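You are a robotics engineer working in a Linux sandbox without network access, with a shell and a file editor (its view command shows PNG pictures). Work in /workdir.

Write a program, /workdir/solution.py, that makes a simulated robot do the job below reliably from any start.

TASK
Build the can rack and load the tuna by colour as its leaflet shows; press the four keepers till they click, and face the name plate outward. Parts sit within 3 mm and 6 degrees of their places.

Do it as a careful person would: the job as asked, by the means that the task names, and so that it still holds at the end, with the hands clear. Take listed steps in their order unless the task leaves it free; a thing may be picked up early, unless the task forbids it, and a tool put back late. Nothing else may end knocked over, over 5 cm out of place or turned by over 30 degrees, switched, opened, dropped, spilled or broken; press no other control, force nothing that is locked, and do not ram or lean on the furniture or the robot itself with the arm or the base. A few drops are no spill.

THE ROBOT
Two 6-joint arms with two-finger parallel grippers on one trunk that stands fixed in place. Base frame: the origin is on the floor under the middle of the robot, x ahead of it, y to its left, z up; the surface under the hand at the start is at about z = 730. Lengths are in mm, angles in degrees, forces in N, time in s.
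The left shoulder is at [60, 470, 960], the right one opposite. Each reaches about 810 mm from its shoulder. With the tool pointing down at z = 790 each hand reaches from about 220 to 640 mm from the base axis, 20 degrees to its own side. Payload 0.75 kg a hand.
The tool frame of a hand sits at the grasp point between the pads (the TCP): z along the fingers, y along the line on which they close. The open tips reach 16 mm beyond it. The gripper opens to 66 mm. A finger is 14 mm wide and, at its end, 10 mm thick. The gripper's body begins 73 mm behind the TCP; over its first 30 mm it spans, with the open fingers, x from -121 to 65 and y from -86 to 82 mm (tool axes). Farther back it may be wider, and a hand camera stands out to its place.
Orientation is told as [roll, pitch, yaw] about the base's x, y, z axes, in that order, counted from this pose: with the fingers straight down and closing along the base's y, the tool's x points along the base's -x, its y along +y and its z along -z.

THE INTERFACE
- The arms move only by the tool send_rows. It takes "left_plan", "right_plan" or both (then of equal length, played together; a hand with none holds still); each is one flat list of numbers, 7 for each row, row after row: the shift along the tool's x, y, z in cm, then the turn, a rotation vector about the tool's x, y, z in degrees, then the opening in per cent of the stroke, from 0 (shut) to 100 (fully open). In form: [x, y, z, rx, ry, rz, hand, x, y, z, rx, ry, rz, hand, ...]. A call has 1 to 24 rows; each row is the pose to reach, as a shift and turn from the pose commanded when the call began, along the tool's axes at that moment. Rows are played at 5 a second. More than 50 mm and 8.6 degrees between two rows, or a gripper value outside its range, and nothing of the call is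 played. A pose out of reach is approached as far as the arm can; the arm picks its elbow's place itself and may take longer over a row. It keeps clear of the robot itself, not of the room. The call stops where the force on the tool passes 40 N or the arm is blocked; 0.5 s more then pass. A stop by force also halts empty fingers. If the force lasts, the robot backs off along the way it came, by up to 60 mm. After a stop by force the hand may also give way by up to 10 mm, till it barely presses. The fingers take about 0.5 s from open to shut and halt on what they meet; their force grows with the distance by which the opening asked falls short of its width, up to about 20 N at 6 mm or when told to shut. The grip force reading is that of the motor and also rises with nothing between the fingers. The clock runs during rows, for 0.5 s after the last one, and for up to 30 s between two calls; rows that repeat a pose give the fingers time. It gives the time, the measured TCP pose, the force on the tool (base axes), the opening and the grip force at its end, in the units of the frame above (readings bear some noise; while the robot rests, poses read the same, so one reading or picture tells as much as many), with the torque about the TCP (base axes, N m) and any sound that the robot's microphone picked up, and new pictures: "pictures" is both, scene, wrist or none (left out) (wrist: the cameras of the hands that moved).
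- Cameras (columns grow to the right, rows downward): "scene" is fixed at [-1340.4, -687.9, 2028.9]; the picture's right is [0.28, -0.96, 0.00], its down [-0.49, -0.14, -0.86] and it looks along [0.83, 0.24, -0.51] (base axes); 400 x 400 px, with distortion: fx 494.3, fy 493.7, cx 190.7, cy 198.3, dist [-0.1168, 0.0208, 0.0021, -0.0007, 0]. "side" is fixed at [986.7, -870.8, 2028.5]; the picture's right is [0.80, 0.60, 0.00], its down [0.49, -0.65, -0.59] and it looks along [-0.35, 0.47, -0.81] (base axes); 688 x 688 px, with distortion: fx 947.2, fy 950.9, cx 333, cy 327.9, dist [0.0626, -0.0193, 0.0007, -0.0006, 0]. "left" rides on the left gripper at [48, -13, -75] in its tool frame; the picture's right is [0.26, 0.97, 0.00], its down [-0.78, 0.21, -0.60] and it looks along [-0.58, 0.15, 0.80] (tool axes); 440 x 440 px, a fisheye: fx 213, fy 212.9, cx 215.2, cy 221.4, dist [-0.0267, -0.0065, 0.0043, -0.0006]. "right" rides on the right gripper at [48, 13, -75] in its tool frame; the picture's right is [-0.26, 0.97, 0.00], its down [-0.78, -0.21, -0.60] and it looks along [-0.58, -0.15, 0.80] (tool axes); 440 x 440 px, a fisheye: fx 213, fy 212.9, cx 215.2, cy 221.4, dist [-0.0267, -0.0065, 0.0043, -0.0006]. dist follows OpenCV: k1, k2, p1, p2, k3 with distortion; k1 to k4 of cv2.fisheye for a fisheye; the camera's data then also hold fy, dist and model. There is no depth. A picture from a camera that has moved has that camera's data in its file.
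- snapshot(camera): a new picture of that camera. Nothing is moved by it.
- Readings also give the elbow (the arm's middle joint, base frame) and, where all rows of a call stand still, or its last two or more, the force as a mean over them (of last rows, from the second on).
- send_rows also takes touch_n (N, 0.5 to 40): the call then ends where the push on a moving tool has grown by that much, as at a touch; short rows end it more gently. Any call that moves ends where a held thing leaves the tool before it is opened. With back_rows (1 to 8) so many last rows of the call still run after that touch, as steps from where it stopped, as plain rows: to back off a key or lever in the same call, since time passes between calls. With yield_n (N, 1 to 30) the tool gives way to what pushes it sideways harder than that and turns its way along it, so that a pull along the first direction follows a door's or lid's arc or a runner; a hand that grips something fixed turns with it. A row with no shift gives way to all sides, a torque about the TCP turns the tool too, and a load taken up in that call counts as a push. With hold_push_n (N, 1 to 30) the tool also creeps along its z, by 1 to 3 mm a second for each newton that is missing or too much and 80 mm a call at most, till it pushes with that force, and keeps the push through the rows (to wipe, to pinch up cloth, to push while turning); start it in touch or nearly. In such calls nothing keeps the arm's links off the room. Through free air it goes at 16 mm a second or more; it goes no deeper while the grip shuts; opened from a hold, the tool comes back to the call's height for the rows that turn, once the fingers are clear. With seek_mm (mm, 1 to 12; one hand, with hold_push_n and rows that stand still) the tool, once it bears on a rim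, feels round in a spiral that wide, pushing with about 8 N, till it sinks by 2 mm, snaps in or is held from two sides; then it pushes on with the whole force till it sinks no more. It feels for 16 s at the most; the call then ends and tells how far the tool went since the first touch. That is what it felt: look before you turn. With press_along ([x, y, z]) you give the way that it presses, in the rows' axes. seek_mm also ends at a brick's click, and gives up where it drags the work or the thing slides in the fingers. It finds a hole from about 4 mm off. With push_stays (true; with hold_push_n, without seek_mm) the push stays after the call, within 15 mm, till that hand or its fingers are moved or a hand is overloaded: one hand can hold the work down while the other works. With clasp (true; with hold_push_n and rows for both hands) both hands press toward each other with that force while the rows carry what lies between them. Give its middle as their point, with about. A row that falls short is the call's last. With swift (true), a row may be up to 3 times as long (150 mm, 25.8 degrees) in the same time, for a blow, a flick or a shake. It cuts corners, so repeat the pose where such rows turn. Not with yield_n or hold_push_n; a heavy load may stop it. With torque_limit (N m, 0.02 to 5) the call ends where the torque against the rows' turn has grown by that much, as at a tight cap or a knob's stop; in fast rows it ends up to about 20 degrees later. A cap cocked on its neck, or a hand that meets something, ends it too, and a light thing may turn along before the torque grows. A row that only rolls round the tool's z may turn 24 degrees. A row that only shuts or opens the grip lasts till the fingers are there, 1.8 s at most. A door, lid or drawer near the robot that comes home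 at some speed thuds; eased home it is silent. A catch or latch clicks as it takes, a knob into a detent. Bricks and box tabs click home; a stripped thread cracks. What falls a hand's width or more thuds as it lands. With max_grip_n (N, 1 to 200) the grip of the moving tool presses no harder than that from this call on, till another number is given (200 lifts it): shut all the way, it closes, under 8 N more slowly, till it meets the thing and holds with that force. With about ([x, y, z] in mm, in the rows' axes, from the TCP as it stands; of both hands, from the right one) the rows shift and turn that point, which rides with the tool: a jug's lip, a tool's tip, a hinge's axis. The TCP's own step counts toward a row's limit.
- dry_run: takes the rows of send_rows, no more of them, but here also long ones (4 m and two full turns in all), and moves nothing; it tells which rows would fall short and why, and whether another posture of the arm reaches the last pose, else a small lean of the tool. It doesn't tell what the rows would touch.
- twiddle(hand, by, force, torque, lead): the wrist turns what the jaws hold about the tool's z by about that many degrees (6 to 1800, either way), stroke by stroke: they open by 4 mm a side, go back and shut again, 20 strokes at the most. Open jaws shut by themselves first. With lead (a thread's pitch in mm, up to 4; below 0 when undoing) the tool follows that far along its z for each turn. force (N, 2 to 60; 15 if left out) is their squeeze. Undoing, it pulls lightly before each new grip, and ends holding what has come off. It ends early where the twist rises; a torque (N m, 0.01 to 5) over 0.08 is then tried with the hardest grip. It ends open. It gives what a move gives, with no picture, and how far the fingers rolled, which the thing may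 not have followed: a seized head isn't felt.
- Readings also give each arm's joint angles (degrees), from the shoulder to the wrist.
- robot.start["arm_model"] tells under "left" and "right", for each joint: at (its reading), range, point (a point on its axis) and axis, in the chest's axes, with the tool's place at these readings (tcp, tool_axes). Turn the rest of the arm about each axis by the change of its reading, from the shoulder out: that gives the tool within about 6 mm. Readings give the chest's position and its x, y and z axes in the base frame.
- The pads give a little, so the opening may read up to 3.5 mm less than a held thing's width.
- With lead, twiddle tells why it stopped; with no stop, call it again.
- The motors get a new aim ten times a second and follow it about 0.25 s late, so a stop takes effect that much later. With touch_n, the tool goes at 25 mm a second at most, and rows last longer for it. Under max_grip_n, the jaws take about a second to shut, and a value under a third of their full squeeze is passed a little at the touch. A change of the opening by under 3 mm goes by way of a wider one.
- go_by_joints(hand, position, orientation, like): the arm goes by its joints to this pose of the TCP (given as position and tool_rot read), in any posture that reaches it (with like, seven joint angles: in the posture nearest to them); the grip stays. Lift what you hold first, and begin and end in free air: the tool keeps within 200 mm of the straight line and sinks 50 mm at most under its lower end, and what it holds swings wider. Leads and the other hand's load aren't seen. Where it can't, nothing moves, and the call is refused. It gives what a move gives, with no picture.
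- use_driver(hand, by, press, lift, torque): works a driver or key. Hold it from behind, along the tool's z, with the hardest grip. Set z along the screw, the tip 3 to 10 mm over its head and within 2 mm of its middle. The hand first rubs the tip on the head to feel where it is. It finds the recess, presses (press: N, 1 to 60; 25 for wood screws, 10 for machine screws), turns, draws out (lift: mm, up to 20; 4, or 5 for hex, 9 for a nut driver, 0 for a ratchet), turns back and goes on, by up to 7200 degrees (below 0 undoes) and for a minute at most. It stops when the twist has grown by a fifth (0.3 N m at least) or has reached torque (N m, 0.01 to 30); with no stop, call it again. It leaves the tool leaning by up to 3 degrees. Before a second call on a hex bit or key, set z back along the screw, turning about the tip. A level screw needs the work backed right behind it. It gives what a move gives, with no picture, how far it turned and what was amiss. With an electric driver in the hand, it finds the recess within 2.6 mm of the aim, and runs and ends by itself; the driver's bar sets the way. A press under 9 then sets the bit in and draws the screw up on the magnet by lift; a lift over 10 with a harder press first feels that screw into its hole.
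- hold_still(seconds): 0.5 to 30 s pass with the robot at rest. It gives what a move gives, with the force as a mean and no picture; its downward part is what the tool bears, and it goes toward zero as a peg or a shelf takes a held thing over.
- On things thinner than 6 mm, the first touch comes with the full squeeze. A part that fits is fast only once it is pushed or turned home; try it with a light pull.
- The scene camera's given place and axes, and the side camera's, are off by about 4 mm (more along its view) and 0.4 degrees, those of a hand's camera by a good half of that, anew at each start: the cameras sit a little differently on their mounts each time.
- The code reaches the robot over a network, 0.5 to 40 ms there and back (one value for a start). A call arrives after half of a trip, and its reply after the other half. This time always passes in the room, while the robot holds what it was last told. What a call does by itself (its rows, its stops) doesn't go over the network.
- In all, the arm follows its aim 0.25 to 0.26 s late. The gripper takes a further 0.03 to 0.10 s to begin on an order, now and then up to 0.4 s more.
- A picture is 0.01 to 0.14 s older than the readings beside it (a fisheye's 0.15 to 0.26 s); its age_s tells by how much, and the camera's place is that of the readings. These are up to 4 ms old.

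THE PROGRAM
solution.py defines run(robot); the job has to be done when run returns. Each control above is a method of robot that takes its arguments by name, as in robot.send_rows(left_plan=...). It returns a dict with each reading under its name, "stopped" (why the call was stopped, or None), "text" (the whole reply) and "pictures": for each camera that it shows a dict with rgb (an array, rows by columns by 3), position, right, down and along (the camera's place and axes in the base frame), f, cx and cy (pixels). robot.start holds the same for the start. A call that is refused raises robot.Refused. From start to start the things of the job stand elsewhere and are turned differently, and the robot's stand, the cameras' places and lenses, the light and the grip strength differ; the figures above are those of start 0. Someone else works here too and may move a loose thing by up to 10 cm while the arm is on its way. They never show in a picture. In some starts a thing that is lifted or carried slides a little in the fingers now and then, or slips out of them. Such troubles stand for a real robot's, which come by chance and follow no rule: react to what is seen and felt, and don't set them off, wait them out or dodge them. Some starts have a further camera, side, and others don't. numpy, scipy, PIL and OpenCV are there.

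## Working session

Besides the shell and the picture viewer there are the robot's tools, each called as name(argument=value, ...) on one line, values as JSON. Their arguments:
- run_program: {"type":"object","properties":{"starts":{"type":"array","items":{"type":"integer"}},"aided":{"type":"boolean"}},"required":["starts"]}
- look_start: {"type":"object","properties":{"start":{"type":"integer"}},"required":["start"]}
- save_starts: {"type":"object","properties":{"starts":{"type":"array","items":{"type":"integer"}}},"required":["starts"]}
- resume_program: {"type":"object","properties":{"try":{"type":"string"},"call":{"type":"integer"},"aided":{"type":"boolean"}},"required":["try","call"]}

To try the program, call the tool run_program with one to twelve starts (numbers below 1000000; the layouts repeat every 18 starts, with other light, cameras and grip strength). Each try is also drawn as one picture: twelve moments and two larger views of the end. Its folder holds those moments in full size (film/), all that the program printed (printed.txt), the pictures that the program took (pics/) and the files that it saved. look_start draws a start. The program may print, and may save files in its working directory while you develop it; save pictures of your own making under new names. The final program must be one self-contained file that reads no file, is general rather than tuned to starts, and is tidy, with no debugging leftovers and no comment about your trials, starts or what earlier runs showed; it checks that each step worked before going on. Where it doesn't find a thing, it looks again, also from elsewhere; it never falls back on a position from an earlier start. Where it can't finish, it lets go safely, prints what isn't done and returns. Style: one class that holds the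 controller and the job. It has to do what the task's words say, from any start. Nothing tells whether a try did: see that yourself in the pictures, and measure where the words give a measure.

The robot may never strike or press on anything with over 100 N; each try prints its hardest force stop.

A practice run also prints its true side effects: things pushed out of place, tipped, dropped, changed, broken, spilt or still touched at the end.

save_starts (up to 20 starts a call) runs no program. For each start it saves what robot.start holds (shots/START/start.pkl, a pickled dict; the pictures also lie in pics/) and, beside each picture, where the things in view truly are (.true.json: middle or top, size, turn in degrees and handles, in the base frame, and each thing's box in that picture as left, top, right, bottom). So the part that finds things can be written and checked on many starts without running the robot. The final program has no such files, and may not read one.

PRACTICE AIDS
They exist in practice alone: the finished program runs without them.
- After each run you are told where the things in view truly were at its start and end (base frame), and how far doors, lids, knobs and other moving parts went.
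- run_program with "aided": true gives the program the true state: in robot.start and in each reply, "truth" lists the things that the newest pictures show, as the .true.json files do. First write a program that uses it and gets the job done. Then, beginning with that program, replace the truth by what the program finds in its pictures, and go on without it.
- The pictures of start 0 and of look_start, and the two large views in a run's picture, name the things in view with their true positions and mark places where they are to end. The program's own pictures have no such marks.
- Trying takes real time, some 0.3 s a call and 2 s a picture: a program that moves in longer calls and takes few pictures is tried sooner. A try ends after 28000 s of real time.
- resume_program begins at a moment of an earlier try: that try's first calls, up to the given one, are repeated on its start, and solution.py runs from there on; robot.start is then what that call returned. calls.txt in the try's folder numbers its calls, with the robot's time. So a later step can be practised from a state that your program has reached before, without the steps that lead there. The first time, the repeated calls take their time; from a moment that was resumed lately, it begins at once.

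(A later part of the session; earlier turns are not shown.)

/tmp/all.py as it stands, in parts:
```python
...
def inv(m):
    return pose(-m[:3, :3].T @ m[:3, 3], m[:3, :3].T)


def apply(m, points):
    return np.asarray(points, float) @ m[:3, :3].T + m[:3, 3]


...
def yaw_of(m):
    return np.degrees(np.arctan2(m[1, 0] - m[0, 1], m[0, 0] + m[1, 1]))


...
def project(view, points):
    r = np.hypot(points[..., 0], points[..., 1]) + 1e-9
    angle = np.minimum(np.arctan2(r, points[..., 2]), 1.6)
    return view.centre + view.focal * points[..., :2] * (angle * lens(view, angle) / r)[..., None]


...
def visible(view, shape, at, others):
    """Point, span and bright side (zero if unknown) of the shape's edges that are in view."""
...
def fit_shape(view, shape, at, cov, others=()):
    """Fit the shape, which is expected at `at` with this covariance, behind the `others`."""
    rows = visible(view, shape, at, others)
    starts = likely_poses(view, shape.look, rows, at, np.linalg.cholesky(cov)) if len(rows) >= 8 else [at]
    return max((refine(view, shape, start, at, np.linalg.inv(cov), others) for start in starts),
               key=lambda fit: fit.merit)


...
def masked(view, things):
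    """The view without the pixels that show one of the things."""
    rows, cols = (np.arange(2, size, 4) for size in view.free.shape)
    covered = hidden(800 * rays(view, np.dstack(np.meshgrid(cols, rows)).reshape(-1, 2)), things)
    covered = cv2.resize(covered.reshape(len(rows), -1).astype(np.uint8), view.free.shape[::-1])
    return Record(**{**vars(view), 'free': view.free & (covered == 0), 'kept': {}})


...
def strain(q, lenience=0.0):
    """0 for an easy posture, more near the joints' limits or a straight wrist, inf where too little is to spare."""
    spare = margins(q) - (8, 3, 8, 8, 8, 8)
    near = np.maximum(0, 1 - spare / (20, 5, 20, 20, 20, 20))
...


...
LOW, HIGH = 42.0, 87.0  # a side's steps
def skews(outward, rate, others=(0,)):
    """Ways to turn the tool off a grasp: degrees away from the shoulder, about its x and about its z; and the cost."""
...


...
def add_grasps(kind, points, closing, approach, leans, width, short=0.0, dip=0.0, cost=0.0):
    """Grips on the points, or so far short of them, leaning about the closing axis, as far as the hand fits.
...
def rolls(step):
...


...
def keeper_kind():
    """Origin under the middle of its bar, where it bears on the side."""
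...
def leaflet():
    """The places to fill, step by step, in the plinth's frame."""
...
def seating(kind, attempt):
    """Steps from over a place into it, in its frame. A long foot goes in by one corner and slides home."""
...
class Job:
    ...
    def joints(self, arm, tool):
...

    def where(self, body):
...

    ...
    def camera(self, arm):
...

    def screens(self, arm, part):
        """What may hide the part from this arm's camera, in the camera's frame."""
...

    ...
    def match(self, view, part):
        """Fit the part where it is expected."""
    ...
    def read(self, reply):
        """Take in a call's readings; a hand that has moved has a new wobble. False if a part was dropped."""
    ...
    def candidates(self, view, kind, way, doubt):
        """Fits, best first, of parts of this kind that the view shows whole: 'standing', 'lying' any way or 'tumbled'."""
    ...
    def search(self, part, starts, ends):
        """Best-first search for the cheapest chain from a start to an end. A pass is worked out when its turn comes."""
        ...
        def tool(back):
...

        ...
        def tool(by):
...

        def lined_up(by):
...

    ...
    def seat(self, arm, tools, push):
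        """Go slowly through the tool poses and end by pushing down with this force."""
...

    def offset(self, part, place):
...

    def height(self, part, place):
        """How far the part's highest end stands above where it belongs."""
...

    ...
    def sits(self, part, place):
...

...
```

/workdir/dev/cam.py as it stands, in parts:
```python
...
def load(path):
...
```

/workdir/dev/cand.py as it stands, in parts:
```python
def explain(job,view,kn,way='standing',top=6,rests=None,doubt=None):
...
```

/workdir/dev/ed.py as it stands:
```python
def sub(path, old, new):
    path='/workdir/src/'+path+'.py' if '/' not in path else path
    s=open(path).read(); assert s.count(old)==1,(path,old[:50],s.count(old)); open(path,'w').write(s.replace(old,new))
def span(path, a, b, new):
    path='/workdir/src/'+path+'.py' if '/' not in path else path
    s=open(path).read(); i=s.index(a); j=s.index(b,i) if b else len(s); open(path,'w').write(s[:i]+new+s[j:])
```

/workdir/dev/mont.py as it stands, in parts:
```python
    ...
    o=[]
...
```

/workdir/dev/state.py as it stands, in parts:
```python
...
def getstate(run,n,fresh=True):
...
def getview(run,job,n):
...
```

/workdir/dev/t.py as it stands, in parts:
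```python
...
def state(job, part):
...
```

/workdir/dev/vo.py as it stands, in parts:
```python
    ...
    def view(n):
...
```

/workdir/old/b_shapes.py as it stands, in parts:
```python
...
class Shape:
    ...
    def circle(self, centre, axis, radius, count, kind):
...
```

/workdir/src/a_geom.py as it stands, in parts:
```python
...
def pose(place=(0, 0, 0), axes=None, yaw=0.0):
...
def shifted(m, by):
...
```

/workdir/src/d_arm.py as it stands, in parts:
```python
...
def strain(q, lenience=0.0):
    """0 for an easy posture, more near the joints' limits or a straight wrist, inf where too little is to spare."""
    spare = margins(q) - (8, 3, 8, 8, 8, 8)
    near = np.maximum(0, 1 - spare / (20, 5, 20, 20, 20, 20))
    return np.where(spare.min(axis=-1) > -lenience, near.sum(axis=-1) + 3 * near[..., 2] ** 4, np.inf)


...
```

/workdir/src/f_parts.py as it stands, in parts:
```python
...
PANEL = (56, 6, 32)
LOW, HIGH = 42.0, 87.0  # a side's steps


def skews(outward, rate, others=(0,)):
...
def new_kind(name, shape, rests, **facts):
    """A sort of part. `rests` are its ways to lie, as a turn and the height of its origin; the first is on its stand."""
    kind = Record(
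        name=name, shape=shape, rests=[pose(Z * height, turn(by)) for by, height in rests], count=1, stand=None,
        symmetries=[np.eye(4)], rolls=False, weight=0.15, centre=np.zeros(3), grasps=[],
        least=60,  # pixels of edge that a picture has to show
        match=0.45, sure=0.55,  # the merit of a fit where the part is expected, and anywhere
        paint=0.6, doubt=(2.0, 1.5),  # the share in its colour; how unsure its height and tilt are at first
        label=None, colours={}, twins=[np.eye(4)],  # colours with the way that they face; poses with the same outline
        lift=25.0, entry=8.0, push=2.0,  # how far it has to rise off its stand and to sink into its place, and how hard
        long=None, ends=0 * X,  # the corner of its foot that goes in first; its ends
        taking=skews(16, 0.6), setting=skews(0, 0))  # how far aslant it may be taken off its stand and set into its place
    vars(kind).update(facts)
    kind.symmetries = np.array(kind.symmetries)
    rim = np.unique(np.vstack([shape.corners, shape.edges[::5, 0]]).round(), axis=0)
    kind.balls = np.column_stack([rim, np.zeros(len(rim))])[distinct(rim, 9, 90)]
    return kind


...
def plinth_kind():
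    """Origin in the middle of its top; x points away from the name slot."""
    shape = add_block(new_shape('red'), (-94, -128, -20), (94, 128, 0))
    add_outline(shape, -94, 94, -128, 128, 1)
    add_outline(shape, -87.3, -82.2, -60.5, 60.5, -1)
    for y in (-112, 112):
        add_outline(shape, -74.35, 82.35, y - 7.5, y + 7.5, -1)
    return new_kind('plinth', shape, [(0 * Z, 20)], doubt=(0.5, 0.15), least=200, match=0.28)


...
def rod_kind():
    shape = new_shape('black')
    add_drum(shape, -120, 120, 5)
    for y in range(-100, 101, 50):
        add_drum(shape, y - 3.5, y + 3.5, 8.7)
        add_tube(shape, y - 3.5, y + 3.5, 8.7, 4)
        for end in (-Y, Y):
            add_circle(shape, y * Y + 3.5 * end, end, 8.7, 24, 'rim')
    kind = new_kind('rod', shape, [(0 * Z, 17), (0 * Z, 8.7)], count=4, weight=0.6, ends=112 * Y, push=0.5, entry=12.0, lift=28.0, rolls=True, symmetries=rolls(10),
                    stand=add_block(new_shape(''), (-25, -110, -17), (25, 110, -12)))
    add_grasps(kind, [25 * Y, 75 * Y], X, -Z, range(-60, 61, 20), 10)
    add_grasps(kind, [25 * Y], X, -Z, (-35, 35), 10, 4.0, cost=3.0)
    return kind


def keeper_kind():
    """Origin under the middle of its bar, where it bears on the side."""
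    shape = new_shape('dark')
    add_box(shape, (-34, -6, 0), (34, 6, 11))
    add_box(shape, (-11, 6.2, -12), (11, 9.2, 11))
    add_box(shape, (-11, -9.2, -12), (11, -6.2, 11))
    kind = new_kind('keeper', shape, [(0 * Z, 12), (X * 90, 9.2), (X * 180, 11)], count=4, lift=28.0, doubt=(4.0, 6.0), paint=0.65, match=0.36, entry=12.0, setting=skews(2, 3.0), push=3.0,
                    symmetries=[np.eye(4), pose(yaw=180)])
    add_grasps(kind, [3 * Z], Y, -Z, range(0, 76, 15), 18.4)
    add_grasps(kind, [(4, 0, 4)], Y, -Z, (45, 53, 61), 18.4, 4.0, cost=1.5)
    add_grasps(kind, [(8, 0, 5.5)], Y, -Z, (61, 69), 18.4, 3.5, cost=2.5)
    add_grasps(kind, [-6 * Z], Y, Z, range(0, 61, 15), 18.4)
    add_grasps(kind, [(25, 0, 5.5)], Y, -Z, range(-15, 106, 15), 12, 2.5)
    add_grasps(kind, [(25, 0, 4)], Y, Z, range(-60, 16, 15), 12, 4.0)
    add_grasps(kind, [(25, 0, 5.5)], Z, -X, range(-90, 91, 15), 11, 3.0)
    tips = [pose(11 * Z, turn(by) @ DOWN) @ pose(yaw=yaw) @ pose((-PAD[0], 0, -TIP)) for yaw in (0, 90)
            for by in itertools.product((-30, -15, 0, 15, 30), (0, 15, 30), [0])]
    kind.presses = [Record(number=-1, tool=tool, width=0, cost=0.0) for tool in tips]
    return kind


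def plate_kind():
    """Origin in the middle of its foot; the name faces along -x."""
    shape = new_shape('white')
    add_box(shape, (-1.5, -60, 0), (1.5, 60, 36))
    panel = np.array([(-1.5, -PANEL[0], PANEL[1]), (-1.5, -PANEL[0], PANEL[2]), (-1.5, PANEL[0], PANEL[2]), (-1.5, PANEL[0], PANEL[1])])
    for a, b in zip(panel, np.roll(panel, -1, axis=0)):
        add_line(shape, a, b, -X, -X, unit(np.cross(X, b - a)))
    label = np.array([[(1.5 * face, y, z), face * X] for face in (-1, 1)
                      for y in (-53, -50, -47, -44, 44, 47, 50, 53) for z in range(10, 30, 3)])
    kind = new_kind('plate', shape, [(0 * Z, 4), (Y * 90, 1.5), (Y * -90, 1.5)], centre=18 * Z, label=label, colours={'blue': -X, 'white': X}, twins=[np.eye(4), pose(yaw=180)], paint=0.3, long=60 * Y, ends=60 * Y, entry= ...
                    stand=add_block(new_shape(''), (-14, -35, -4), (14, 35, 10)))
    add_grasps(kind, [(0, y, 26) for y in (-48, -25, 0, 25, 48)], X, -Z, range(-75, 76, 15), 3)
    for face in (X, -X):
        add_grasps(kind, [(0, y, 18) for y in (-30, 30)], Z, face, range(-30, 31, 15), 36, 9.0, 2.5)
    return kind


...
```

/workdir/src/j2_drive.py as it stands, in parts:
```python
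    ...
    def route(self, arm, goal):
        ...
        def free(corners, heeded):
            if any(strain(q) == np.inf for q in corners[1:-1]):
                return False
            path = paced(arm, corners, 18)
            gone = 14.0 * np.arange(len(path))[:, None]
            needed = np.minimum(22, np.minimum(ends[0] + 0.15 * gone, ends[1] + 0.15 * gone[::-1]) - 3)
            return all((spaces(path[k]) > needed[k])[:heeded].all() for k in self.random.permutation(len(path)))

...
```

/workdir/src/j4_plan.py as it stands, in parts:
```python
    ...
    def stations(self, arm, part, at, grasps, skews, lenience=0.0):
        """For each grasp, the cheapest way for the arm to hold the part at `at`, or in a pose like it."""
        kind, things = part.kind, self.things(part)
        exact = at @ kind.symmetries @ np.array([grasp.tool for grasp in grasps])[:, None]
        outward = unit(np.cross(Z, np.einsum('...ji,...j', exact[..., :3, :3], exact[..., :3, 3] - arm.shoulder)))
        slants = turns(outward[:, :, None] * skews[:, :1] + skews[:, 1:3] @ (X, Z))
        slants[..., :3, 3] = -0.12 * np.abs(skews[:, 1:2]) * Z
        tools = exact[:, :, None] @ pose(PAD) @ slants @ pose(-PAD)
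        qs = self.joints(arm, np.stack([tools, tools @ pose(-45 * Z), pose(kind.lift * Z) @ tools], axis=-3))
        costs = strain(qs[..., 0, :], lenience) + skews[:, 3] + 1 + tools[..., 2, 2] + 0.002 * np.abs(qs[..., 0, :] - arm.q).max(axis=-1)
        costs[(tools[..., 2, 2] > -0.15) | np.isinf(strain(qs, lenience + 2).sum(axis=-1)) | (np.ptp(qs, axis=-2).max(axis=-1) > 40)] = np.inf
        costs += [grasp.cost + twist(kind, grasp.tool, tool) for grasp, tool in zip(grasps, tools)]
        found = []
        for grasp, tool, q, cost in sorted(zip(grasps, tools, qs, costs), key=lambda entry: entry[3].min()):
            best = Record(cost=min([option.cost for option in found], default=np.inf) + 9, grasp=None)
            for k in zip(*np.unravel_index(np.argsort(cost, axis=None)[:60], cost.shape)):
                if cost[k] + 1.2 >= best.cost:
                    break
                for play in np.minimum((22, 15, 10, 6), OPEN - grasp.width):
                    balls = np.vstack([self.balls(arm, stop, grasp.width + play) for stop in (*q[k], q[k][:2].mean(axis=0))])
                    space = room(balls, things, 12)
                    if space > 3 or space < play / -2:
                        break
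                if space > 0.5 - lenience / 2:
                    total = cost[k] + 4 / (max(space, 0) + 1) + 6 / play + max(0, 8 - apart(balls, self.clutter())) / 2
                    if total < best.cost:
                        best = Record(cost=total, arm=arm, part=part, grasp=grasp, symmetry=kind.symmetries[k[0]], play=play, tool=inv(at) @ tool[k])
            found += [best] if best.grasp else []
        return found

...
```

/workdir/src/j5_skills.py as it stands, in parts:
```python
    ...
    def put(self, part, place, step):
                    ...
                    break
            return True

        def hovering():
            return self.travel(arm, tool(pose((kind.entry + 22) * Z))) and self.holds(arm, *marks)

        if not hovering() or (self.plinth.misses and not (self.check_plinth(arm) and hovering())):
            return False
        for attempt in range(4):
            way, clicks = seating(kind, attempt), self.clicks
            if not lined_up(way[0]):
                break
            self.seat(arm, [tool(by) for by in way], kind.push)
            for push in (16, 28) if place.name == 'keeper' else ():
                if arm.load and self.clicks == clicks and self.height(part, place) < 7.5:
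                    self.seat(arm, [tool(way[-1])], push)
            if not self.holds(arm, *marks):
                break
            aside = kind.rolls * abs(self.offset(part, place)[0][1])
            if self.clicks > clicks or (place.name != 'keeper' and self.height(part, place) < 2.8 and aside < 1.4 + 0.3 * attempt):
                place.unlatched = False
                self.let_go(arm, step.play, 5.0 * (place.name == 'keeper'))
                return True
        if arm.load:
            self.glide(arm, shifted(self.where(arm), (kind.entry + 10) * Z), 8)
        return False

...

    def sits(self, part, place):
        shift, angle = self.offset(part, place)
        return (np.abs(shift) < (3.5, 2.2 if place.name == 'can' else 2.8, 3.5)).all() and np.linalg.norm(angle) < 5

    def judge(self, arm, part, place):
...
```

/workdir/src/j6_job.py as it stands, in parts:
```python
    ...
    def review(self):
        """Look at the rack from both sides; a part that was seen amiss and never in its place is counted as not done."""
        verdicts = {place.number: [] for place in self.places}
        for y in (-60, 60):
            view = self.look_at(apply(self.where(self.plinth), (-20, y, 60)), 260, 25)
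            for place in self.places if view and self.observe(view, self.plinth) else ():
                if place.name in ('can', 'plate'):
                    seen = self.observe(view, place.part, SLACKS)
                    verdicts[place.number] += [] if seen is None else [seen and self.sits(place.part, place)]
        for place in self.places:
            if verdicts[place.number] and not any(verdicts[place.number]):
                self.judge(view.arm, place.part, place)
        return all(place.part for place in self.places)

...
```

```bash
cd /workdir && python - <<'E'
exec(open('dev/ed.py').read())
sub('f_parts',"doubt=(0.5, 0.15), least=200, match=0.28)","doubt=(0.5, 0.15), least=200, match=0.28, twins=HALF_TURNS)")
sub('f_parts',"twins=[np.eye(4), pose(yaw=180)], paint=0.3","twins=HALF_TURNS, paint=0.3")
sub('f_parts',"symmetries=[np.eye(4), pose(yaw=180)])","symmetries=HALF_TURNS)")
sub('f_parts',"LOW, HIGH = 42.0, 87.0  # a side's steps\n","LOW, HIGH = 42.0, 87.0  # a side's steps\nHALF_TURNS = [np.eye(4), pose(yaw=180)]\n")
sub('f_parts',"entry=12.0, lift=28.0, rolls=True, symmetries=rolls(10)","entry=12.0, rolls=True, symmetries=rolls(5)")
sub('f_parts',"count=4, lift=28.0, doubt","count=4, doubt")
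sub('f_parts',"lift=25.0, entry=8.0, push=2.0,  # how far it has to rise off its stand and to sink into its place, and how hard","lift=32.0, entry=12.0, push=2.0,  # how high it clears its stand and its place; how deep it sinks in, and how hard")
sub('d_arm',"3 * near[..., 2] ** 4, np.inf)","3 * (near[..., 1:3] ** 4).sum(axis=-1), np.inf)")
sub('f_parts',"    tips = [pose(11 * Z","    add_grasps(kind, [(0, 7.7, -7)], X, Z, range(-135, 136, 15), 22, cost=1.0)\n    add_grasps(kind, [(0, 7.7, -6)], X, Z, range(-135, 136, 15), 22, 3.0, cost=1.5)\n    tips = [pose(11 * Z")
sub('j4_plan',"costs = strain(qs[..., 0, :], lenience) + skews[:, 3] + 1 + tools[..., 2, 2] + 0.002 * np.abs(qs[..., 0, :] - arm.q).max(axis=-1)\n        costs[(tools[..., 2, 2] > -0.15) | np.isinf(strain(qs, lenience + 2).sum(axis=-1)) | (np.ptp(qs, axis=-2).max(axis=-1) > 40)] = np.inf\n",
"""costs = strain(qs, lenience + np.array([0, 2, 2])).max(axis=-1) + 0.002 * np.abs(qs[..., 0, :] - arm.q).max(axis=-1)
        costs += skews[:, 3] + 1 + tools[..., 2, 2]
        costs[(tools[..., 2, 2] > -0.15) | (np.ptp(qs, axis=-2).max(axis=-1) > 40)] = np.inf
""")
sub('j4_plan',"""                if space > 0.5 - lenience / 2:
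                    total = cost[k] + 4 / (max(space, 0) + 1) + 6 / play + max""","""                spare = play - 0.2 * np.linalg.norm(skews[k[1], :3])
                if space > 0.5 - lenience / 2 and spare > 2:
                    total = cost[k] + 4 / (max(space, 0) + 1) + 6 / spare + max""")
sub('j2_drive',"if any(strain(q) == np.inf for q in corners[1:-1]):","if any(strain(q, 3.0) == np.inf for q in corners[1:-1]):")
sub('j5_skills',"tool(pose((kind.entry + 22) * Z))","tool(pose(kind.lift * Z))")
sub('j5_skills',"""        for attempt in range(4):
            way, clicks = seating(kind, attempt), self.clicks
            if not lined_up(way[0]):
                break
            self.seat(arm, [tool(by) for by in way], kind.push)
""","""        ways, drift = [seating(kind, attempt) for attempt in range(8)], 0.0
        ways = [way for way in ways if all(strain(self.joints(arm, tool(by)), 5.0) < np.inf for by in way)]
        for attempt, (*way, home) in enumerate(ways[:4]):
            clicks = self.clicks
            if not lined_up(way[0]):
                break
            self.seat(arm, [tool(by) for by in (*way, shifted(home, -drift * Y))], kind.push)
""")
sub('j5_skills',"self.seat(arm, [tool(way[-1])], push)","self.seat(arm, [tool(home)], push)")
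sub('j5_skills',"""            aside = kind.rolls * abs(self.offset(part, place)[0][1])
            if self.clicks > clicks or (place.name != 'keeper' and self.height(part, place) < 2.8 and aside < 1.4 + 0.3 * attempt):
""","""            aside = kind.rolls * self.offset(part, place)[0][1]
            drift += 0.8 * np.clip(aside, -3, 3)
            if self.clicks > clicks or (place.name != 'keeper' and self.height(part, place) < 2.8 and abs(aside) < 1.4 + 0.3 * attempt):
""")
E
grep -n "def shifted" -A3 src/a_geom.py; cat runs/015_start137/printed.txt | head -30 | cut -c1-400; python - <<'E'
import pickle,sys
exec(open('/workdir/dev/tools.py').read())
s,rec=pickle.load(open('/workdir/runs/015_start137/rec.pkl','rb'))
for r in rec[::-1]:
    if r[0]=='snapshot':
        for t in r[2]['truth']: print({k:v for k,v in t.items() if k in('name','centre','yaw','tilt')})
        break
E
```

```text
57:def shifted(m, by):
58-    return pose(m[:3, 3] + by, m[:3, :3])
59-
60-
The rack is built and loaded.
done 19 493 cpu 565 wall 3093
{'name': 'bamboo plinth', 'centre': [482.0, 9.0, 752.0], 'yaw': -90.0, 'tilt': 0}
{'name': 'stepped side', 'centre': [486.0, -102.0, 793.0], 'yaw': -90.0, 'tilt': 0}
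{'name': 'stepped side', 'centre': [487.0, 121.0, 793.0], 'yaw': -90.0, 'tilt': 0}
{'name': 'collared rod', 'centre': [550.0, 9.0, 830.0], 'yaw': 90.0, 'tilt': 45}
{'name': 'collared rod', 'centre': [501.0, 10.0, 830.0], 'yaw': -90.0, 'tilt': 90}
{'name': 'collared rod', 'centre': [472.0, 9.0, 785.0], 'yaw': -90.0, 'tilt': 22}
{'name': 'collared rod', 'centre': [423.0, 10.0, 785.0], 'yaw': -90.0, 'tilt': 0}
{'name': 'small tuna can', 'centre': [448.0, 87.0, 813.0], 'yaw': 0.0, 'tilt': 90}
{'name': 'small tuna can', 'centre': [448.0, 37.0, 813.0], 'yaw': 0.0, 'tilt': 90}
{'name': 'small tuna can', 'centre': [447.0, -66.0, 813.0], 'yaw': -1.0, 'tilt': 90}
{'name': 'small tuna can', 'centre': [447.0, -15.0, 813.0], 'yaw': 0.0, 'tilt': 90}
{'name': 'small tuna can', 'centre': [526.0, 84.0, 858.0], 'yaw': 180.0, 'tilt': 90}
{'name': 'small tuna can', 'centre': [526.0, 33.0, 858.0], 'yaw': 0.0, 'tilt': 90}
{'name': 'small tuna can', 'centre': [525.0, -64.0, 858.0], 'yaw': 0.0, 'tilt': 90}
{'name': 'small tuna can', 'centre': [525.0, -15.0, 858.0], 'yaw': 0.0, 'tilt': 90}
{'name': 'name plate', 'centre': [398.0, 9.0, 768.0], 'yaw': -90.0, 'tilt': 0}
```

```bash
cd /workdir && cat > dev/ce.py <<'E'
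# true end errors of the parts (from the last truth lists) beside the believed ones
exec(open('/workdir/dev/tools.py').read()); import re
for run in sorted(g for a in sys.argv[1:] for g in glob.glob('/workdir/runs/'+a+'*')):
    s,rec=pickle.load(open(run+'/rec.pkl','rb'))
    T=[r[2].get('truth') or [] for r in rec if r[0]=='snapshot'][-2:]
    T=[t for tt in T for t in tt]
    pl=[t for t in T if 'plinth' in t['name']]
    if not pl or sum('tuna' in t['name'] and t['centre'][2]>800 for t in T)<6: continue
    P=pose(pl[-1]['centre'],yaw=pl[-1]['yaw']+90); 
    if P[0,0]<0: P=P@pose(yaw=180)
    rel=lambda t:apply(inv(P),np.array(t['centre']))
    y0=np.mean([0]+[rel(t)[1]-112*np.sign(rel(t)[1]) for t in T if 'stepped' in t['name']])
    end={p[2]:p[3] for p in pickle.load(open(run+'/end.pkl','rb'))}; Pb=[p[3] for p in pickle.load(open(run+'/end.pkl','rb')) if p[0].startswith('plinth')][0]
    log=open(run+'/log.txt').read().split('fill #'); out=''
    for pc in leaflet():
        if pc.name not in('can','rod'): continue
        c=[t for t in T if {'can':'tuna','rod':'collared'}[pc.name] in t['name']]
        t=min(c,key=lambda t:np.linalg.norm(rel(t)[:2]-pc.local[:2,3])); e=rel(t)[1]-y0-pc.local[1,3]
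        seg=[g for g in log if g.startswith('%d%s'%(pc.number,pc.name))][0]
        ys=re.findall(r'check (\w) .*vs place \((\S+) (\S+)',seg)
        out+=' | %s%d %+.1f'%(ys[-1][0],pc.number,e)+('(%s %s %.1f)'%(ys[-2][2],ys[-1][2],(inv(Pb@pc.local)@end[pc.number])[1,3]) if pc.name=='can' else '')
    print(run[-3:],out)
E
python dev/ce.py 015 014
```

```text
110  | R2 +1.0 | L3 +1.0 | L4 +1.0 | L5 +0.0 | R11 +0.0(-0.1 -1.1 -0.8) | R12 +1.0(0.2 0.3 0.6) | R13 +1.0(-0.4 -0.4 0.2) | R14 +1.0(0.4 0.4 0.5) | R15 +1.0(-0.7 -0.5 0.2) | R16 +0.0(-0.2 -0.2 -0.4) | R17 +0.0(0.8 0.0 -0.8) | R18 +1.0(0.9 1.1 -0.1)
114  | L2 -0.9 | L3 -0.7 | L4 -0.2 | L5 -0.1 | R11 +0.7(0.2 -0.6 -0.1) | L12 +0.7(-0.4 1.2 0.9) | R13 +0.7(0.7 0.1 -0.1) | R14 +1.7(1.0 0.8 0.6) | R15 -0.7(-0.3 -0.6 -0.9) | R16 -0.7(0.1 -1.2 -0.8) | R17 +0.3(-0.8 -0.5 -0.1) | R18 +1.3(0.9 1.8 1.4)
116  | R2 -1.0 | L3 +0.0 | L4 +0.0 | L5 +0.0 | R11 +1.0(-0.3 -0.6 0.3) | R12 +1.0(1.0 1.0 0.6) | R13 +2.0(1.3 1.0 1.0) | R14 +1.0(0.6 0.4 0.3) | R15 +1.0(-0.7 -0.4 0.4) | R16 +0.0(-0.3 -0.7 -0.9) | R17 +2.0(1.1 1.5 1.1) | R18 +1.0(0.5 0.7 0.1)
126  | R2 +1.0 | R3 +1.0 | R4 +1.0 | L5 +0.0 | R11 +1.0(0.9 1.1 1.3) | R12 -1.0(-1.2 -1.6 -1.4) | R13 +2.0(0.7 0.6 1.2) | R14 +0.0(-0.8 -1.4 -0.5) | R15 +0.0(-0.5 -0.7 -0.1) | R16 +1.0(1.2 1.2 1.1) | R17 -1.0(-0.3 0.0 -0.7) | R18 -1.0(-0.7 -1.0 -1.0)
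127  | L2 +0.0 | L3 +0.0 | L4 -1.0 | L5 -1.0 | R11 +0.0(-0.2 -0.2 -0.2) | L12 +2.0(1.0 1.7 1.8) | R13 +0.0(-0.2 -0.3 0.2) | R14 +1.0(1.2 1.1 1.0) | R15 -1.0(-0.2 -0.6 -1.0) | R16 -2.0(-0.5 -1.7 -2.0) | R17 -1.0(0.4 0.1 -0.3) | R18 -1.0(-0.5 -0.5 -1.4)
131  | L2 +0.0 | L3 +0.0 | L4 +0.0 | L5 +1.0 | R11 -1.0(-0.0 -0.1 -0.7) | L12 +1.0(1.4 0.9 1.1) | R13 +0.0(-1.4 -2.8 -0.9) | R14 +1.0(-0.3 -0.1 0.3) | R15 +0.0(-1.0 -1.0 -0.8) | R16 +1.0(0.2 -0.4 0.1) | R17 +1.0(0.5 1.0 0.5) | R18 +0.0(-0.3 -0.3 -0.4)
133  | L2 +1.0 | L3 +0.0 | L4 +0.0 | L5 +0.0 | R11 -1.0(-0.8 -0.9 -0.6) | R12 +1.0(0.8 1.0 0.9) | R13 -1.0(-1.0 -1.2 -0.7) | R14 -1.0(-0.3 -0.1 0.3) | R15 -1.0(0.1 0.6 -0.4) | R16 -1.0(-0.2 -0.5 -0.5) | R17 +0.0(-0.6 0.0 0.4) | R18 -1.0(-0.6 -0.4 -0.3)
135  | R2 -0.1 | L3 -0.3 | R4 +0.2 | L5 +0.1 | R11 +1.3(0.7 0.6 1.1) | R12 -1.7(-0.5 -1.8 -1.6) | R13 +1.3(0.5 0.7 1.5) | R14 -0.7(-0.0 -0.5 -0.3) | R15 -0.3(0.5 0.1 0.1) | R16 -0.3(0.5 -0.2 -0.0) | R17 +1.7(0.8 1.2 1.5) | R18 +0.7(0.8 0.9 0.1)
137  | L2 -0.4 | L3 +0.6 | L4 -0.4 | L5 +0.6 | R11 -1.4(-1.0 -1.2 -1.6) | L12 -0.4(-0.7 -0.8 -1.0) | R13 +0.6(-0.4 -2.0 -0.5) | R14 +1.6(1.4 1.9 0.9) | R15 +2.6(1.2 1.2 1.2) | R16 +2.6(0.7 2.1 1.9) | R17 +0.6(-0.3 -0.8 -0.9) | R18 -0.4(-1.1 -0.6 -1.2)
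138  | R2 -1.0 | L3 +0.0 | L4 +0.0 | L5 +0.0 | R11 +1.0(0.7 0.9 0.9) | L12 +1.0(0.0 2.0 1.6) | R13 +1.0(0.8 1.0 1.2) | R14 +1.0(0.7 0.6 0.7) | R15 -1.0(0.3 0.7 -0.5) | R16 -2.0(-0.5 -2.0 -1.7) | R17 +1.0(0.2 -0.6 0.4) | R18 +1.0(0.7 1.0 0.9)
142  | R2 -0.9 | L3 -0.7 | L4 -0.2 | L5 -0.1 | R11 -1.3(-1.1 -1.3 -1.5) | L12 -0.3(-0.9 -0.4 -0.6) | R13 -0.3(-0.9 -1.2 -1.3) | R14 -1.3(-1.5 -1.9 -1.9) | R15 +1.3(0.6 0.6 1.1) | R16 +1.3(1.5 1.4 1.2) | R17 +0.3(0.6 -0.3 0.0) | R18 +1.3(1.3 1.6 1.1)
```

```bash
cd /workdir && cat > dev/u4.py <<'E'
exec(open('/workdir/dev/tools.py').read()); import re
for run,n in (('137',16),('138',12),('138',16),('135',12),('127',16),('127',12),('131',13),('137',13),('114',12),('114',16)):
    run=glob.glob('/workdir/runs/01[45]_start'+run)[0]
    s,rec=pickle.load(open(run+'/rec.pkl','rb'))
    seg=[g for g in open(run+'/log.txt').read().split('fill #') if g.startswith('%dcan'%n)][0]
    L=[l for l in seg.split('\n') if ' check ' in l and 'vs place' in l]
    a,b=[int(l.split()[0]) for l in L[-2:]]; arm={'L':'left','R':'right'}[L[-1].split()[4]]
    p=[(np.array(r[2][arm+'_position']),r[2][arm+'_width']) for r in rec[a-2:b] if r[0]=='send_rows']
    print(run[-3:],n,[re.search(r'vs place \(\S+ (\S+)',l)[1] for l in L[-2:]],[( (q-p[0][0]).round(1).tolist(),w) for q,w in p[1:3]])
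E
python dev/u4.py
```

```text
137 16 ['0.7', '2.1'] [([-0.1, 1.1, -0.1], 32.1), ([-0.1, 2.6, -0.4], 39.4)]
138 12 ['0.0', '2.0'] [([0.2, 0.0, -0.3], 32.6), ([-0.5, 0.4, -2.6], 39.3)]
138 16 ['-0.5', '-2.0'] [([0.0, 0.1, 0.0], 32.8), ([-0.9, -1.1, -2.8], 39.5)]
135 12 ['-0.5', '-1.8'] [([0.3, 0.1, -0.2], 32.2), ([0.2, -0.8, -0.9], 39.4)]
127 16 ['-0.5', '-1.7'] [([0.8, -0.5, -1.2], 32.3), ([0.6, -1.0, -1.1], 39.5)]
127 12 ['1.0', '1.7'] [([0.0, -0.1, 0.0], 32.3), ([0.3, 0.3, 0.5], 39.3)]
131 13 ['-1.4', '-2.8'] [([0.4, 0.2, -0.2], 32.2), ([-0.4, -1.4, -2.8], 39.2)]
137 13 ['-0.4', '-2.0'] [([0.0, 0.4, -0.5], 32.4), ([0.6, -1.3, -1.3], 39.5)]
114 12 ['-0.4', '1.2'] [([0.4, 0.1, -1.0], 32.1), ([-0.3, 1.1, -1.7], 39.4)]
114 16 ['0.1', '-1.2'] [([0.2, 0.2, 0.1], 32.5), ([0.0, -0.1, -0.4], 39.1)]
```

```bash
cd /workdir && cat > dev/u4.py <<'E'
exec(open('/workdir/dev/tools.py').read()); import re
rows=[]
for run in glob.glob('/workdir/runs/01[45]_start*'):
    s,rec=pickle.load(open(run+'/rec.pkl','rb'))
    for seg in open(run+'/log.txt').read().split('fill #'):
        if not re.match(r'\d+can',seg): continue
        L=[l for l in seg.split('\n') if ' check ' in l and 'vs place' in l]
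        S=[l for l in seg.split('\n') if ' seat ' in l]
        if len(L)<2 or not S: continue
        a,b=[int(l.split()[0]) for l in L[-2:]]; arm={'L':'left','R':'right'}[L[-1].split()[4]]
        p=[np.array(r[2][arm+'_position']) for r in rec[a-2:b] if r[0]=='send_rows']
        m=[np.array(re.search(r'vs place \((.*?)\)\((.*?)\)',l).expand(r'\1 \2').split(),float) for l in L[-2:]]
        left=np.array(re.search(r'left \((.*?)\)',S[-1])[1].split(),float)
        rows.append([m[1][1]-m[0][1],m[0][3],m[0][5],p[1][1]-p[0][1],p[2][1]-p[1][1],left[1],m[0][1],p[2][2]-p[1][2],m[0][2]])
R=np.array(rows); print(len(R),R.std(0).round(2),R.mean(0).round(2)); print(np.corrcoef(R.T)[0].round(2))
A=R[:,[1,3,4]]; c=np.linalg.lstsq(A,R[:,0],rcond=None)[0]; print(c.round(2),(R[:,0]-A@c).std())
E
python dev/u4.py
```

```text
88 [0.6  0.19 0.23 0.29 0.74 0.76 0.75 1.54 0.87] [-0.09  0.03  0.    0.01 -0.34  0.09  0.09 -1.16 -0.06]
[ 1.   -0.04 -0.11  0.21  0.33  0.18  0.19 -0.08  0.02]
[-0.24  0.39  0.26] 0.551688912462612
```

```bash
cd /workdir && python - <<'E'
exec(open('dev/ed.py').read())
sub('j5_skills',"abs(aside) < 1.4 + 0.3 * attempt","abs(aside) < 1.1 + 0.25 * attempt")
sub('j5_skills',"""    def sits(self, part, place):
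        shift, angle = self.offset(part, place)
        return (np.abs(shift) < (3.5, 2.2 if place.name == 'can' else 2.8, 3.5)).all() and np.linalg.norm(angle) < 5
""","""    def sits(self, part, place, leeway=0.0):
        shift, angle = self.offset(part, place)
        return (np.abs(shift) < (3.5, 1.9 + leeway if place.name == 'can' else 2.8, 3.5)).all() and np.linalg.norm(angle) < 5
""")
sub('j6_job',"self.sits(place.part, place)]","self.sits(place.part, place, 0.5)]")
E
cat dev/cand.py; grep -h -A4 "inspect keeper" runs/015_start127/log.txt | cut -c1-150 | head -50
```

```text
def explain(job,view,kn,way='standing',top=6,rests=None,doubt=None):
    kind=job.kinds[kn]; camera=job.camera(view.arm); screens=job.screens(view.arm,None); tumbled=way=='tumbled'; doubt=doubt or ((10,7) if tumbled else kind.doubt)
    root=np.kron(np.eye(2),camera[:3,:3].T)*np.r_[4,4,doubt[0],doubt[1],doubt[1],150/kind.shape.radius]
    if kind.shape.look=='dark': view=masked(view,[(job.mat.kind.rim,inv(camera)@job.where(job.mat))])
    unknown=masked(view,[(p.shape,inv(camera)@job.where(p)) for p in job.parts if p.kind.grasps and not p.lost]); out=[]
    floor=functools.partial(job.floor,anywhere=way!='standing')
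    for r,rest in enumerate(kind.rests):
        if (way=='standing' and r) or (tumbled and kind.stand and not r): continue
        for rough,twin in itertools.product(sweep(unknown,kind.shape,rest,camera,floor,2*kind.count+8,tumbled),kind.twins):
            rough=rough@twin; at=inv(camera)@rough; stand=[(kind.stand,at)] if kind.stand and r==0 else []
            f=fit_shape(view,kind.shape,at,root@root.T,screens+stand)
            if f.seen: out.append((f.merit,f,r,rough,job.taken(kind,rough),in_view(view,kind.shape,at,screens),label_colour(view,kind,f.at,screens+stand) if kind.colours else ''))
    out.sort(key=lambda o:-o[0]); P=inv(job.where(job.plinth))
    for m,f,r,rough,tk,iv,col in out[:top]: print('  rest',r,(P@camera@f.at)[:3,3].round(),'yaw %.0f merit %.2f seen %.0f paint %.2f weakest %.2f'%(yaw_of(rough),m,f.seen,f.paint,f.weakest),'taken' if tk else '','' if f.whole else 'part','view %.2f'%iv,col)
    return out
167 p68   441s  inspect keeper13
169 p69   473s   forget keeper13 -> None 
169 p69   473s   forget keeper26 -> None 
169 p69   473s   discover view keeper -> [keeper29] (306 -460 742)0.73
169 p69   473s  plan [keeper14, keeper17, keeper20, keeper27] #6keeper -> [R[(26 0 8)](-0.3 0.0 -1.0) c2.3 play22.0, L[(0 0 3)](-0.7 0.0 -0.7) c5.1 pl
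--
205 p81   572s  inspect keeper14
207 p82   592s   forget keeper14 -> None 
209 p83   599s   forget keeper14 -> None 
209 p83   599s   forget keeper14 -> None 
209 p83   599s  plan [keeper17, keeper20, keeper27] #7keeper -> [R[(0 0 3)](-0.3 0.0 -1.0) c2.6 play15.0, R[(0 0 3)](-0.3 0.0 -1.0) c0.9 play22.0]  [1
209 p83   599s  inspect keeper17
211 p84   619s   forget keeper17 -> None 
211 p84   619s   discover view keeper -> [keeper30] (531 -342 754)0.80
211 p84   619s  plan [keeper20, keeper27, keeper30] #7keeper -> [R[(0 0 3)](-0.3 0.0 -1.0) c1.6 play22.0, R[(0 0 3)](-0.3 0.0 -1.0) c0.8 play22.0]  [1
211 p84   619s  pick R[(0 0 3)](-0.3 0.0 -1.0) c1.6 play22.0
--
235 p94   668s  inspect keeper20
237 p95   682s   forget keeper20 -> None 
237 p95   682s   discover view keeper -> [keeper31] (596 -430 738)0.69
237 p95   682s  plan [keeper27, keeper31] #8keeper -> [R[(26 3 6)](-0.3 -1.0 0.0) c4.6 play6.0, L[(0 0 3)](-0.5 0.0 -0.9) c4.2 play16, L[(0 0 3)](-0.5
237 p95   682s  pick R[(26 3 6)](-0.3 -1.0 0.0) c4.6 play6.0
--
279 p108  757s  inspect keeper27
281 p109  770s   forget keeper27 -> None 
281 p109  770s   discover view keeper -> [keeper32] (405 -446 741)0.65
283 p110  777s   forget keeper27 -> None 
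283 p110  777s   forget keeper27 -> None 
--
283 p110  777s  inspect keeper32
285 p111  788s   forget keeper32 -> None 
287 p112  795s   forget keeper32 -> None 
287 p112  795s   discover view keeper -> [keeper33] (400 -459 740)0.72
287 p112  795s  plan [keeper33] #9keeper -> [R[(0 0 -6)](0.5 0.0 0.9) c5.0 play22.0, L[(28 1 6)](-1.0 -0.3 0.0) c3.6 play16, R[(0 0 3)](-0.3 0.0 -1.0)
--
292 p114  808s  inspect keeper33
294 p115  812s   forget keeper33 -> None 
296 p116  820s   forget keeper33 -> None 
296 p116  820s   discover view keeper -> [keeper34] (399 -459 741)0.43
296 p116  820s  plan [keeper34] #9keeper -> [R[(0 0 -6)](0.7 0.0 0.7) c8.9 play22.0, L[(28 1 6)](-1.0 -0.3 0.0) c3.5 play16, R[(0 0 3)](-0.3 0.0 -1.0)
296 p116  820s  inspect keeper34
298 p117  831s   forget keeper34 -> None 
298 p117  831s   discover view keeper -> [keeper35] (406 -446 741)0.58
298 p117  831s  plan [keeper35] #9keeper -> [R[(0 0 3)](0.0 0.0 -1.0) c8.4 play22.0, R[(0 0 3)](0.0 0.0 -1.0) c0.8 play22.0] 
298 p117  831s  pick R[(0 0 3)](0.0 0.0 -1.0) c8.4 play22.0
```

```bash
cd /workdir && cat > dev/kb.py <<'E'
# keeper bench: cases = (run, state, picture, target, close?, true poses); `make` lists them
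exec(open('/workdir/dev/state.py').read()); import re
def make():
    cases=[]
    for run in sorted(glob.glob('/workdir/runs/01[4-9]_start*')):
        L=open(run+'/log.txt').read().split('\n'); V=pickle.load(open(run+'/obs.pkl','rb'))[1]; truth=[]; ins=[]; place=0
        for i,l in enumerate(L):
            w=l.split()
            if len(w)<5: continue
            if w[3]=='fill': place=int(re.match(r'#(\d+)',w[4])[1])
            if w[3]=='pick': picking=True
            if w[3]=='hand_over': picking=False
            if w[3]=='grab' and 'keeper' in w[4] and '-> True' in l and picking:
                p=int(w[1][1:]); truth.append((p,[at for t,s,at in V[p].parts if t==w[4]][0]))
            if w[3]=='inspect' and 'keeper' in w[4]:
                p=int(w[1][1:])+1
                if p in V:
                    at=[at for t,s,at in V[p].parts if t==w[4]]
                    if at: ins.append((place,p,at[0]))
        for place,p,at in ins: cases.append((os.path.basename(run),place,p,at,[t for q,t in truth if q>=p]))
    pickle.dump(cases,open('/workdir/dev/kcases.pkl','wb')); print(len(cases))
def err(a,b):
    K=KEEPER; d=min((np.abs(apply(a,K.shape.corners)-apply(b@s,K.shape.corners)).max() for s in K.symmetries)); return d
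KEEPER=keeper_kind()
if sys.argv[1]=='make': make()
else:
    k,n=int(sys.argv[1]),int(sys.argv[2]); only=sys.argv[3:]
    for run,place,p,at,truth in pickle.load(open('/workdir/dev/kcases.pkl','rb'))[k::n]:
        if only and run[-3:]+':%d'%p not in only: continue
        job=getstate(run,place); view=getview(run,job,p)
        job.parts=[q for q in job.parts if q.kind.name!='keeper' or q.place]
        near=[t for t in truth if np.linalg.norm(t[:3,3]-at[:3,3])<45]
        fits=[f for f in job.candidates(view,job.kinds['keeper'],'lying',KEEPER.doubt)]
        good=[f for f in fits if np.linalg.norm(f.at[:3,3]-at[:3,3])<30]
        ph=[f for f in fits if all(np.linalg.norm(f.at[:3,3]-t[:3,3])>30 for t in truth)]
        t=''
        if near:
            root=np.diag([2,2,2,3,3,3.]); f=fit_shape(view,KEEPER.shape,inv(job.camera(view.arm))@near[0],root@root.T,job.screens(view.arm,None))
            t='true z%.0f up%.0f m%.2f w%.2f p%.2f'%(near[0][2,3],near[0][2,2],f.merit,f.weakest,f.paint) if f.seen else 'unseen'
        print(run[-3:]+':%d'%p,'OK  ' if near and good and err(good[0].at,near[0])<7 else 'none' if not near and not good else 'BAD ',t,'|',*['e%.0f m%.2f w%.2f'%(err(f.at,near[0]) if near else -1,f.merit,f.weakest) for f in good[:2]],'| ph',*['%.2f'%f.merit for f in ph[:2]],flush=True)
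E
export OMP_NUM_THREADS=1; python dev/kb.py make; time (python dev/kb.py 0 2 > /tmp/k0 & python dev/kb.py 1 2 > /tmp/k1; wait); cat /tmp/k0 /tmp/k1 | sort | grep -c OK;  cat /tmp/k0 /tmp/k1 | sort | grep -v "OK.*ph$" | cut -c1-120
```

```text
157
63
112:110 BAD   | e-1 m0.80 w0.65 e-1 m0.66 w0.62 | ph 0.80 0.66
112:112 none  | | ph
112:133 OK   true z751 up1 m0.84 w0.65 p1.00 | e4 m0.87 w0.50 e4 m0.84 w0.47 | ph 0.67
112:148 none  | | ph
112:149 none  | | ph
112:151 BAD   | e-1 m0.75 w0.59 e-1 m0.66 w0.61 | ph 0.75 0.66
112:152 none  | | ph
112:154 none  | | ph
112:156 BAD   | e-1 m0.70 w0.44 | ph 0.70
112:157 BAD   | e-1 m0.77 w0.39 e-1 m0.55 w0.39 | ph 0.77 0.55
112:158 none  | | ph
112:160 BAD   | e-1 m0.79 w0.65 e-1 m0.76 w0.65 | ph 0.79 0.76
112:161 none  | | ph
112:163 none  | | ph
112:165 none  | | ph
112:167 none  | | ph
112:169 none  | | ph 0.65
112:171 none  | | ph
112:173 none  | | ph
112:175 BAD   | e-1 m0.81 w0.63 e-1 m0.69 w0.63 | ph 0.81 0.69
112:188 none  | | ph 0.74 0.57
112:197 none  | | ph
112:210 none  | | ph
112:231 none  | | ph 0.58
112:251 none  | | ph
112:254 none  | | ph 0.81 0.65
112:260 none  | | ph
116:80 none  | | ph
116:99 none  | | ph
120:121 BAD  true z757 up1 m0.76 w0.57 p0.99 | | ph
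120:137 BAD   | e-1 m0.74 w0.64 e-1 m0.66 w0.63 | ph 0.74 0.66
120:138 BAD   | e-1 m0.70 w0.57 e-1 m0.72 w0.46 | ph 0.70 0.72
120:139 BAD   | e-1 m0.75 w0.63 e-1 m0.72 w0.59 | ph 0.75 0.72
120:153 none  | | ph
120:155 none  | | ph
120:163 none  | | ph
120:164 none  | | ph
120:166 none  | | ph
120:168 none  | | ph
120:169 none  | | ph
120:171 none  | | ph
120:172 BAD   | e-1 m0.70 w0.35 | ph 0.70
120:174 none  | | ph 0.88
120:175 none  | | ph
120:177 BAD   | e-1 m0.66 w0.38 | ph 0.66
120:178 none  | | ph
120:180 BAD   | e-1 m0.73 w0.62 | ph 0.73
120:182 none  | | ph
120:183 none  | | ph
120:185 none  | | ph
120:186 none  | | ph
120:188 none  | | ph
120:190 none  | | ph
120:192 none  | | ph
120:194 none  | | ph
120:206 none  | | ph
120:208 none  | | ph
120:210 none  | | ph
120:212 none  | | ph
120:238 none  | | ph
120:79 BAD  true z752 up1 m0.74 w0.58 p0.97 | e11 m0.78 w0.60 e11 m0.76 w0.46 | ph 0.58
127:109 none  | | ph
127:111 BAD  true z741 up1 m0.57 w0.25 p1.00 | | ph
127:115 BAD  true z741 up1 m0.61 w0.27 p1.00 | | ph
127:69 BAD  true z741 up1 m0.85 w0.70 p1.00 | | ph
127:82 BAD  true z741 up1 m0.58 w0.21 p1.00 | | ph
127:95 BAD  true z738 up-0 m0.57 w0.37 p1.00 | | ph
130:113 OK   true z740 up1 m0.79 w0.62 p1.00 | e2 m0.79 w0.63 e2 m0.76 w0.64 | ph 0.61
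130:139 OK   true z751 up1 m0.85 w0.68 p1.00 | e4 m0.87 w0.44 e4 m0.83 w0.41 | ph 0.72 0.64
130:154 BAD   | e-1 m0.81 w0.60 e-1 m0.75 w0.61 | ph 0.81 0.75
130:155 none  | | ph
130:157 none  | | ph
130:162 BAD   | e-1 m0.80 w0.64 e-1 m0.75 w0.67 | ph 0.80 0.75
130:166 BAD   | e-1 m0.83 w0.61 e-1 m0.78 w0.59 | ph 0.83 0.78
130:170 BAD   | e-1 m0.82 w0.64 e-1 m0.75 w0.64 | ph 0.82 0.75
130:171 none  | | ph
130:173 BAD   | e-1 m0.79 w0.64 e-1 m0.78 w0.66 | ph 0.79 0.78
130:174 BAD   | e-1 m0.84 w0.67 e-1 m0.64 w0.36 | ph 0.84 0.64
130:179 BAD   | e-1 m0.60 w0.36 | ph 0.60
130:181 none  | | ph
130:185 none  | | ph
130:205 none  | | ph
130:207 none  | | ph
130:235 none  | | ph
130:248 none  | | ph
130:260 none  | | ph 0.70
130:261 none  | | ph
131:107 BAD   | e-1 m0.85 w0.67 e-1 m0.80 w0.70 | ph 0.85 0.80
131:109 none  | | ph
131:66 OK   true z752 up1 m0.83 w0.62 p1.00 | e2 m0.76 w0.52 e2 m0.74 w0.52 | ph 0.76 0.73
133:113 BAD  true z754 up1 m0.65 w0.48 p0.95 | | ph
137:101 BAD   | e-1 m0.87 w0.71 e-1 m0.80 w0.77 | ph 0.87 0.80
138:132 BAD  true z750 up0 m0.02 w0.01 p0.20 | e51 m0.72 w0.61 e51 m0.67 w0.42 | ph 0.72 0.67
138:136 BAD   | e-1 m0.73 w0.70 e-1 m0.73 w0.70 | ph 0.73 0.73
138:138 none  | | ph
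138:82 BAD  true z752 up1 m0.73 w0.55 p1.00 | e11 m0.82 w0.70 e11 m0.71 w0.41 | ph
142:66 BAD   | e-1 m0.72 w0.35 e-1 m0.65 w0.33 | ph 0.72 0.65
142:90 none  | | ph
real	4m8.730s
user	7m42.781s
sys	0m15.691s
```

```bash
cd /workdir && cat > dev/kv.py <<'E'
exec(open('/workdir/dev/state.py').read())
K=keeper_kind(); tiles=[]
for run,place,p,at,truth in pickle.load(open('/workdir/dev/kcases.pkl','rb')):
    if run[-3:]+':%d'%p not in sys.argv[1:]: continue
    job=getstate(run,place); view=getview(run,job,p); job.parts=[q for q in job.parts if q.kind.name!='keeper' or q.place]
    near=[t for t in truth if np.linalg.norm(t[:3,3]-at[:3,3])<45] or [at]; cam=job.camera(view.arm)
    print(run[-3:],p,'true',(inv(job.where(job.plinth))@near[0])[:3,3].round(),'yaw %.0f'%yaw_of(near[0])); out=explain(job,view,'keeper','lying',4)
    c=project(view,(inv(cam)@near[0])[:3,3]); S=3; W=60
    img=cv2.resize(np.clip(view.rgb,0,255).astype(np.uint8),None,fx=S,fy=S,interpolation=cv2.INTER_CUBIC)
    m=masked(view,[(job.mat.kind.rim,inv(cam)@job.where(job.mat))]).free; m=cv2.resize(m.astype(np.uint8),None,fx=S,fy=S,interpolation=cv2.INTER_NEAREST)
    plain=img.copy(); img[m==0,2]=200
    for T,col in ((inv(cam)@near[0],(0,255,0)),(out[0][1].at if out else None,(255,0,0))):
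        if T is None: continue
        for q in project(view,apply(T,visible(view,K.shape,T,[])[:,0])): cv2.circle(img,tuple(((q+.5)*S).astype(int).tolist()),1,col,-1)
    x,y=np.clip(c.astype(int),W,440-W)
    tiles.append(np.vstack([i[(y-W)*S:(y+W)*S,(x-W)*S:(x+W)*S] for i in (plain,img)]))
cv2.imwrite('/workdir/v/a.png',np.hstack(tiles)[...,::-1])
E
python dev/kv.py 127:69 127:82 127:95 127:111 133:113
```

```text
127 69 true [-184. -455.  -20.] yaw -11
  rest 2 [-191. -348.   -7.] yaw 0 merit 0.59 seen 83 paint 0.54 weakest 0.44 taken part view 0.46 
  rest 2 [-191. -369.   -7.] yaw 0 merit 0.58 seen 75 paint 0.59 weakest 0.39 taken part view 0.54 
  rest 2 [-191. -352.   -6.] yaw 0 merit 0.54 seen 86 paint 0.47 weakest 0.49 taken part view 0.42 
  rest 2 [-192. -335.   -8.] yaw 0 merit 0.54 seen 111 paint 0.82 weakest 0.31 taken  view 0.33 
127 82 true [ -85. -443.  -20.] yaw 129
  rest 0 [-168. -407.  -19.] yaw -178 merit 0.74 seen 47 paint 0.86 weakest 0.24  part view 0.38 
  rest 0 [-168. -406.  -19.] yaw 179 merit 0.69 seen 51 paint 0.87 weakest 0.24  part view 0.29 
  rest 0 [ -86. -443.  -18.] yaw 132 merit 0.58 seen 302 paint 1.00 weakest 0.22   view 1.00 
  rest 2 [-150. -410.  -20.] yaw 0 merit 0.57 seen 35 paint 1.00 weakest 0.22  part view 0.42 
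127 95 true [ 106. -429.  -23.] yaw -172
  rest 1 [ 106. -429.  -23.] yaw -162 merit 0.54 seen 322 paint 1.00 weakest 0.37   view 1.00 
  rest 1 [ 106. -429.  -23.] yaw 174 merit 0.52 seen 294 paint 1.00 weakest 0.40   view 1.00 
  rest 1 [ 107. -429.  -24.] yaw -170 merit 0.51 seen 290 paint 1.00 weakest 0.40   view 1.00 
  rest 0 [ 101. -427.  -19.] yaw -176 merit 0.35 seen 223 paint 1.00 weakest 0.05  part view 1.00 
127 111 true [ -86. -444.  -20.] yaw 129
  rest 0 [-163. -407.  -19.] yaw -179 merit 0.55 seen 51 paint 0.87 weakest 0.07  part view 0.38 
  rest 0 [-156. -408.  -18.] yaw -180 merit 0.50 seen 80 paint 0.84 weakest 0.21  part view 0.50 
  rest 2 [-168. -410.  -21.] yaw 0 merit 0.50 seen 69 paint 0.94 weakest 0.47  part view 0.21 
  rest 2 [-146. -410.  -21.] yaw 0 merit 0.49 seen 55 paint 0.80 weakest 0.36   view 0.33 
133 113 true [  66. -183.   -7.] yaw -0
  rest 0 [  67. -184.   -8.] yaw -175 merit 0.65 seen 148 paint 0.94 weakest 0.33  part view 0.50 
  rest 0 [  67. -184.   -8.] yaw -174 merit 0.60 seen 227 paint 0.96 weakest 0.27   view 0.50 
  rest 0 [  66. -184.   -5.] yaw 8 merit 0.56 seen 221 paint 0.95 weakest 0.29   view 0.58 
  rest 0 [  69. -184.  -10.] yaw -17 merit 0.55 seen 174 paint 1.00 weakest 0.25  part view 0.54 
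```

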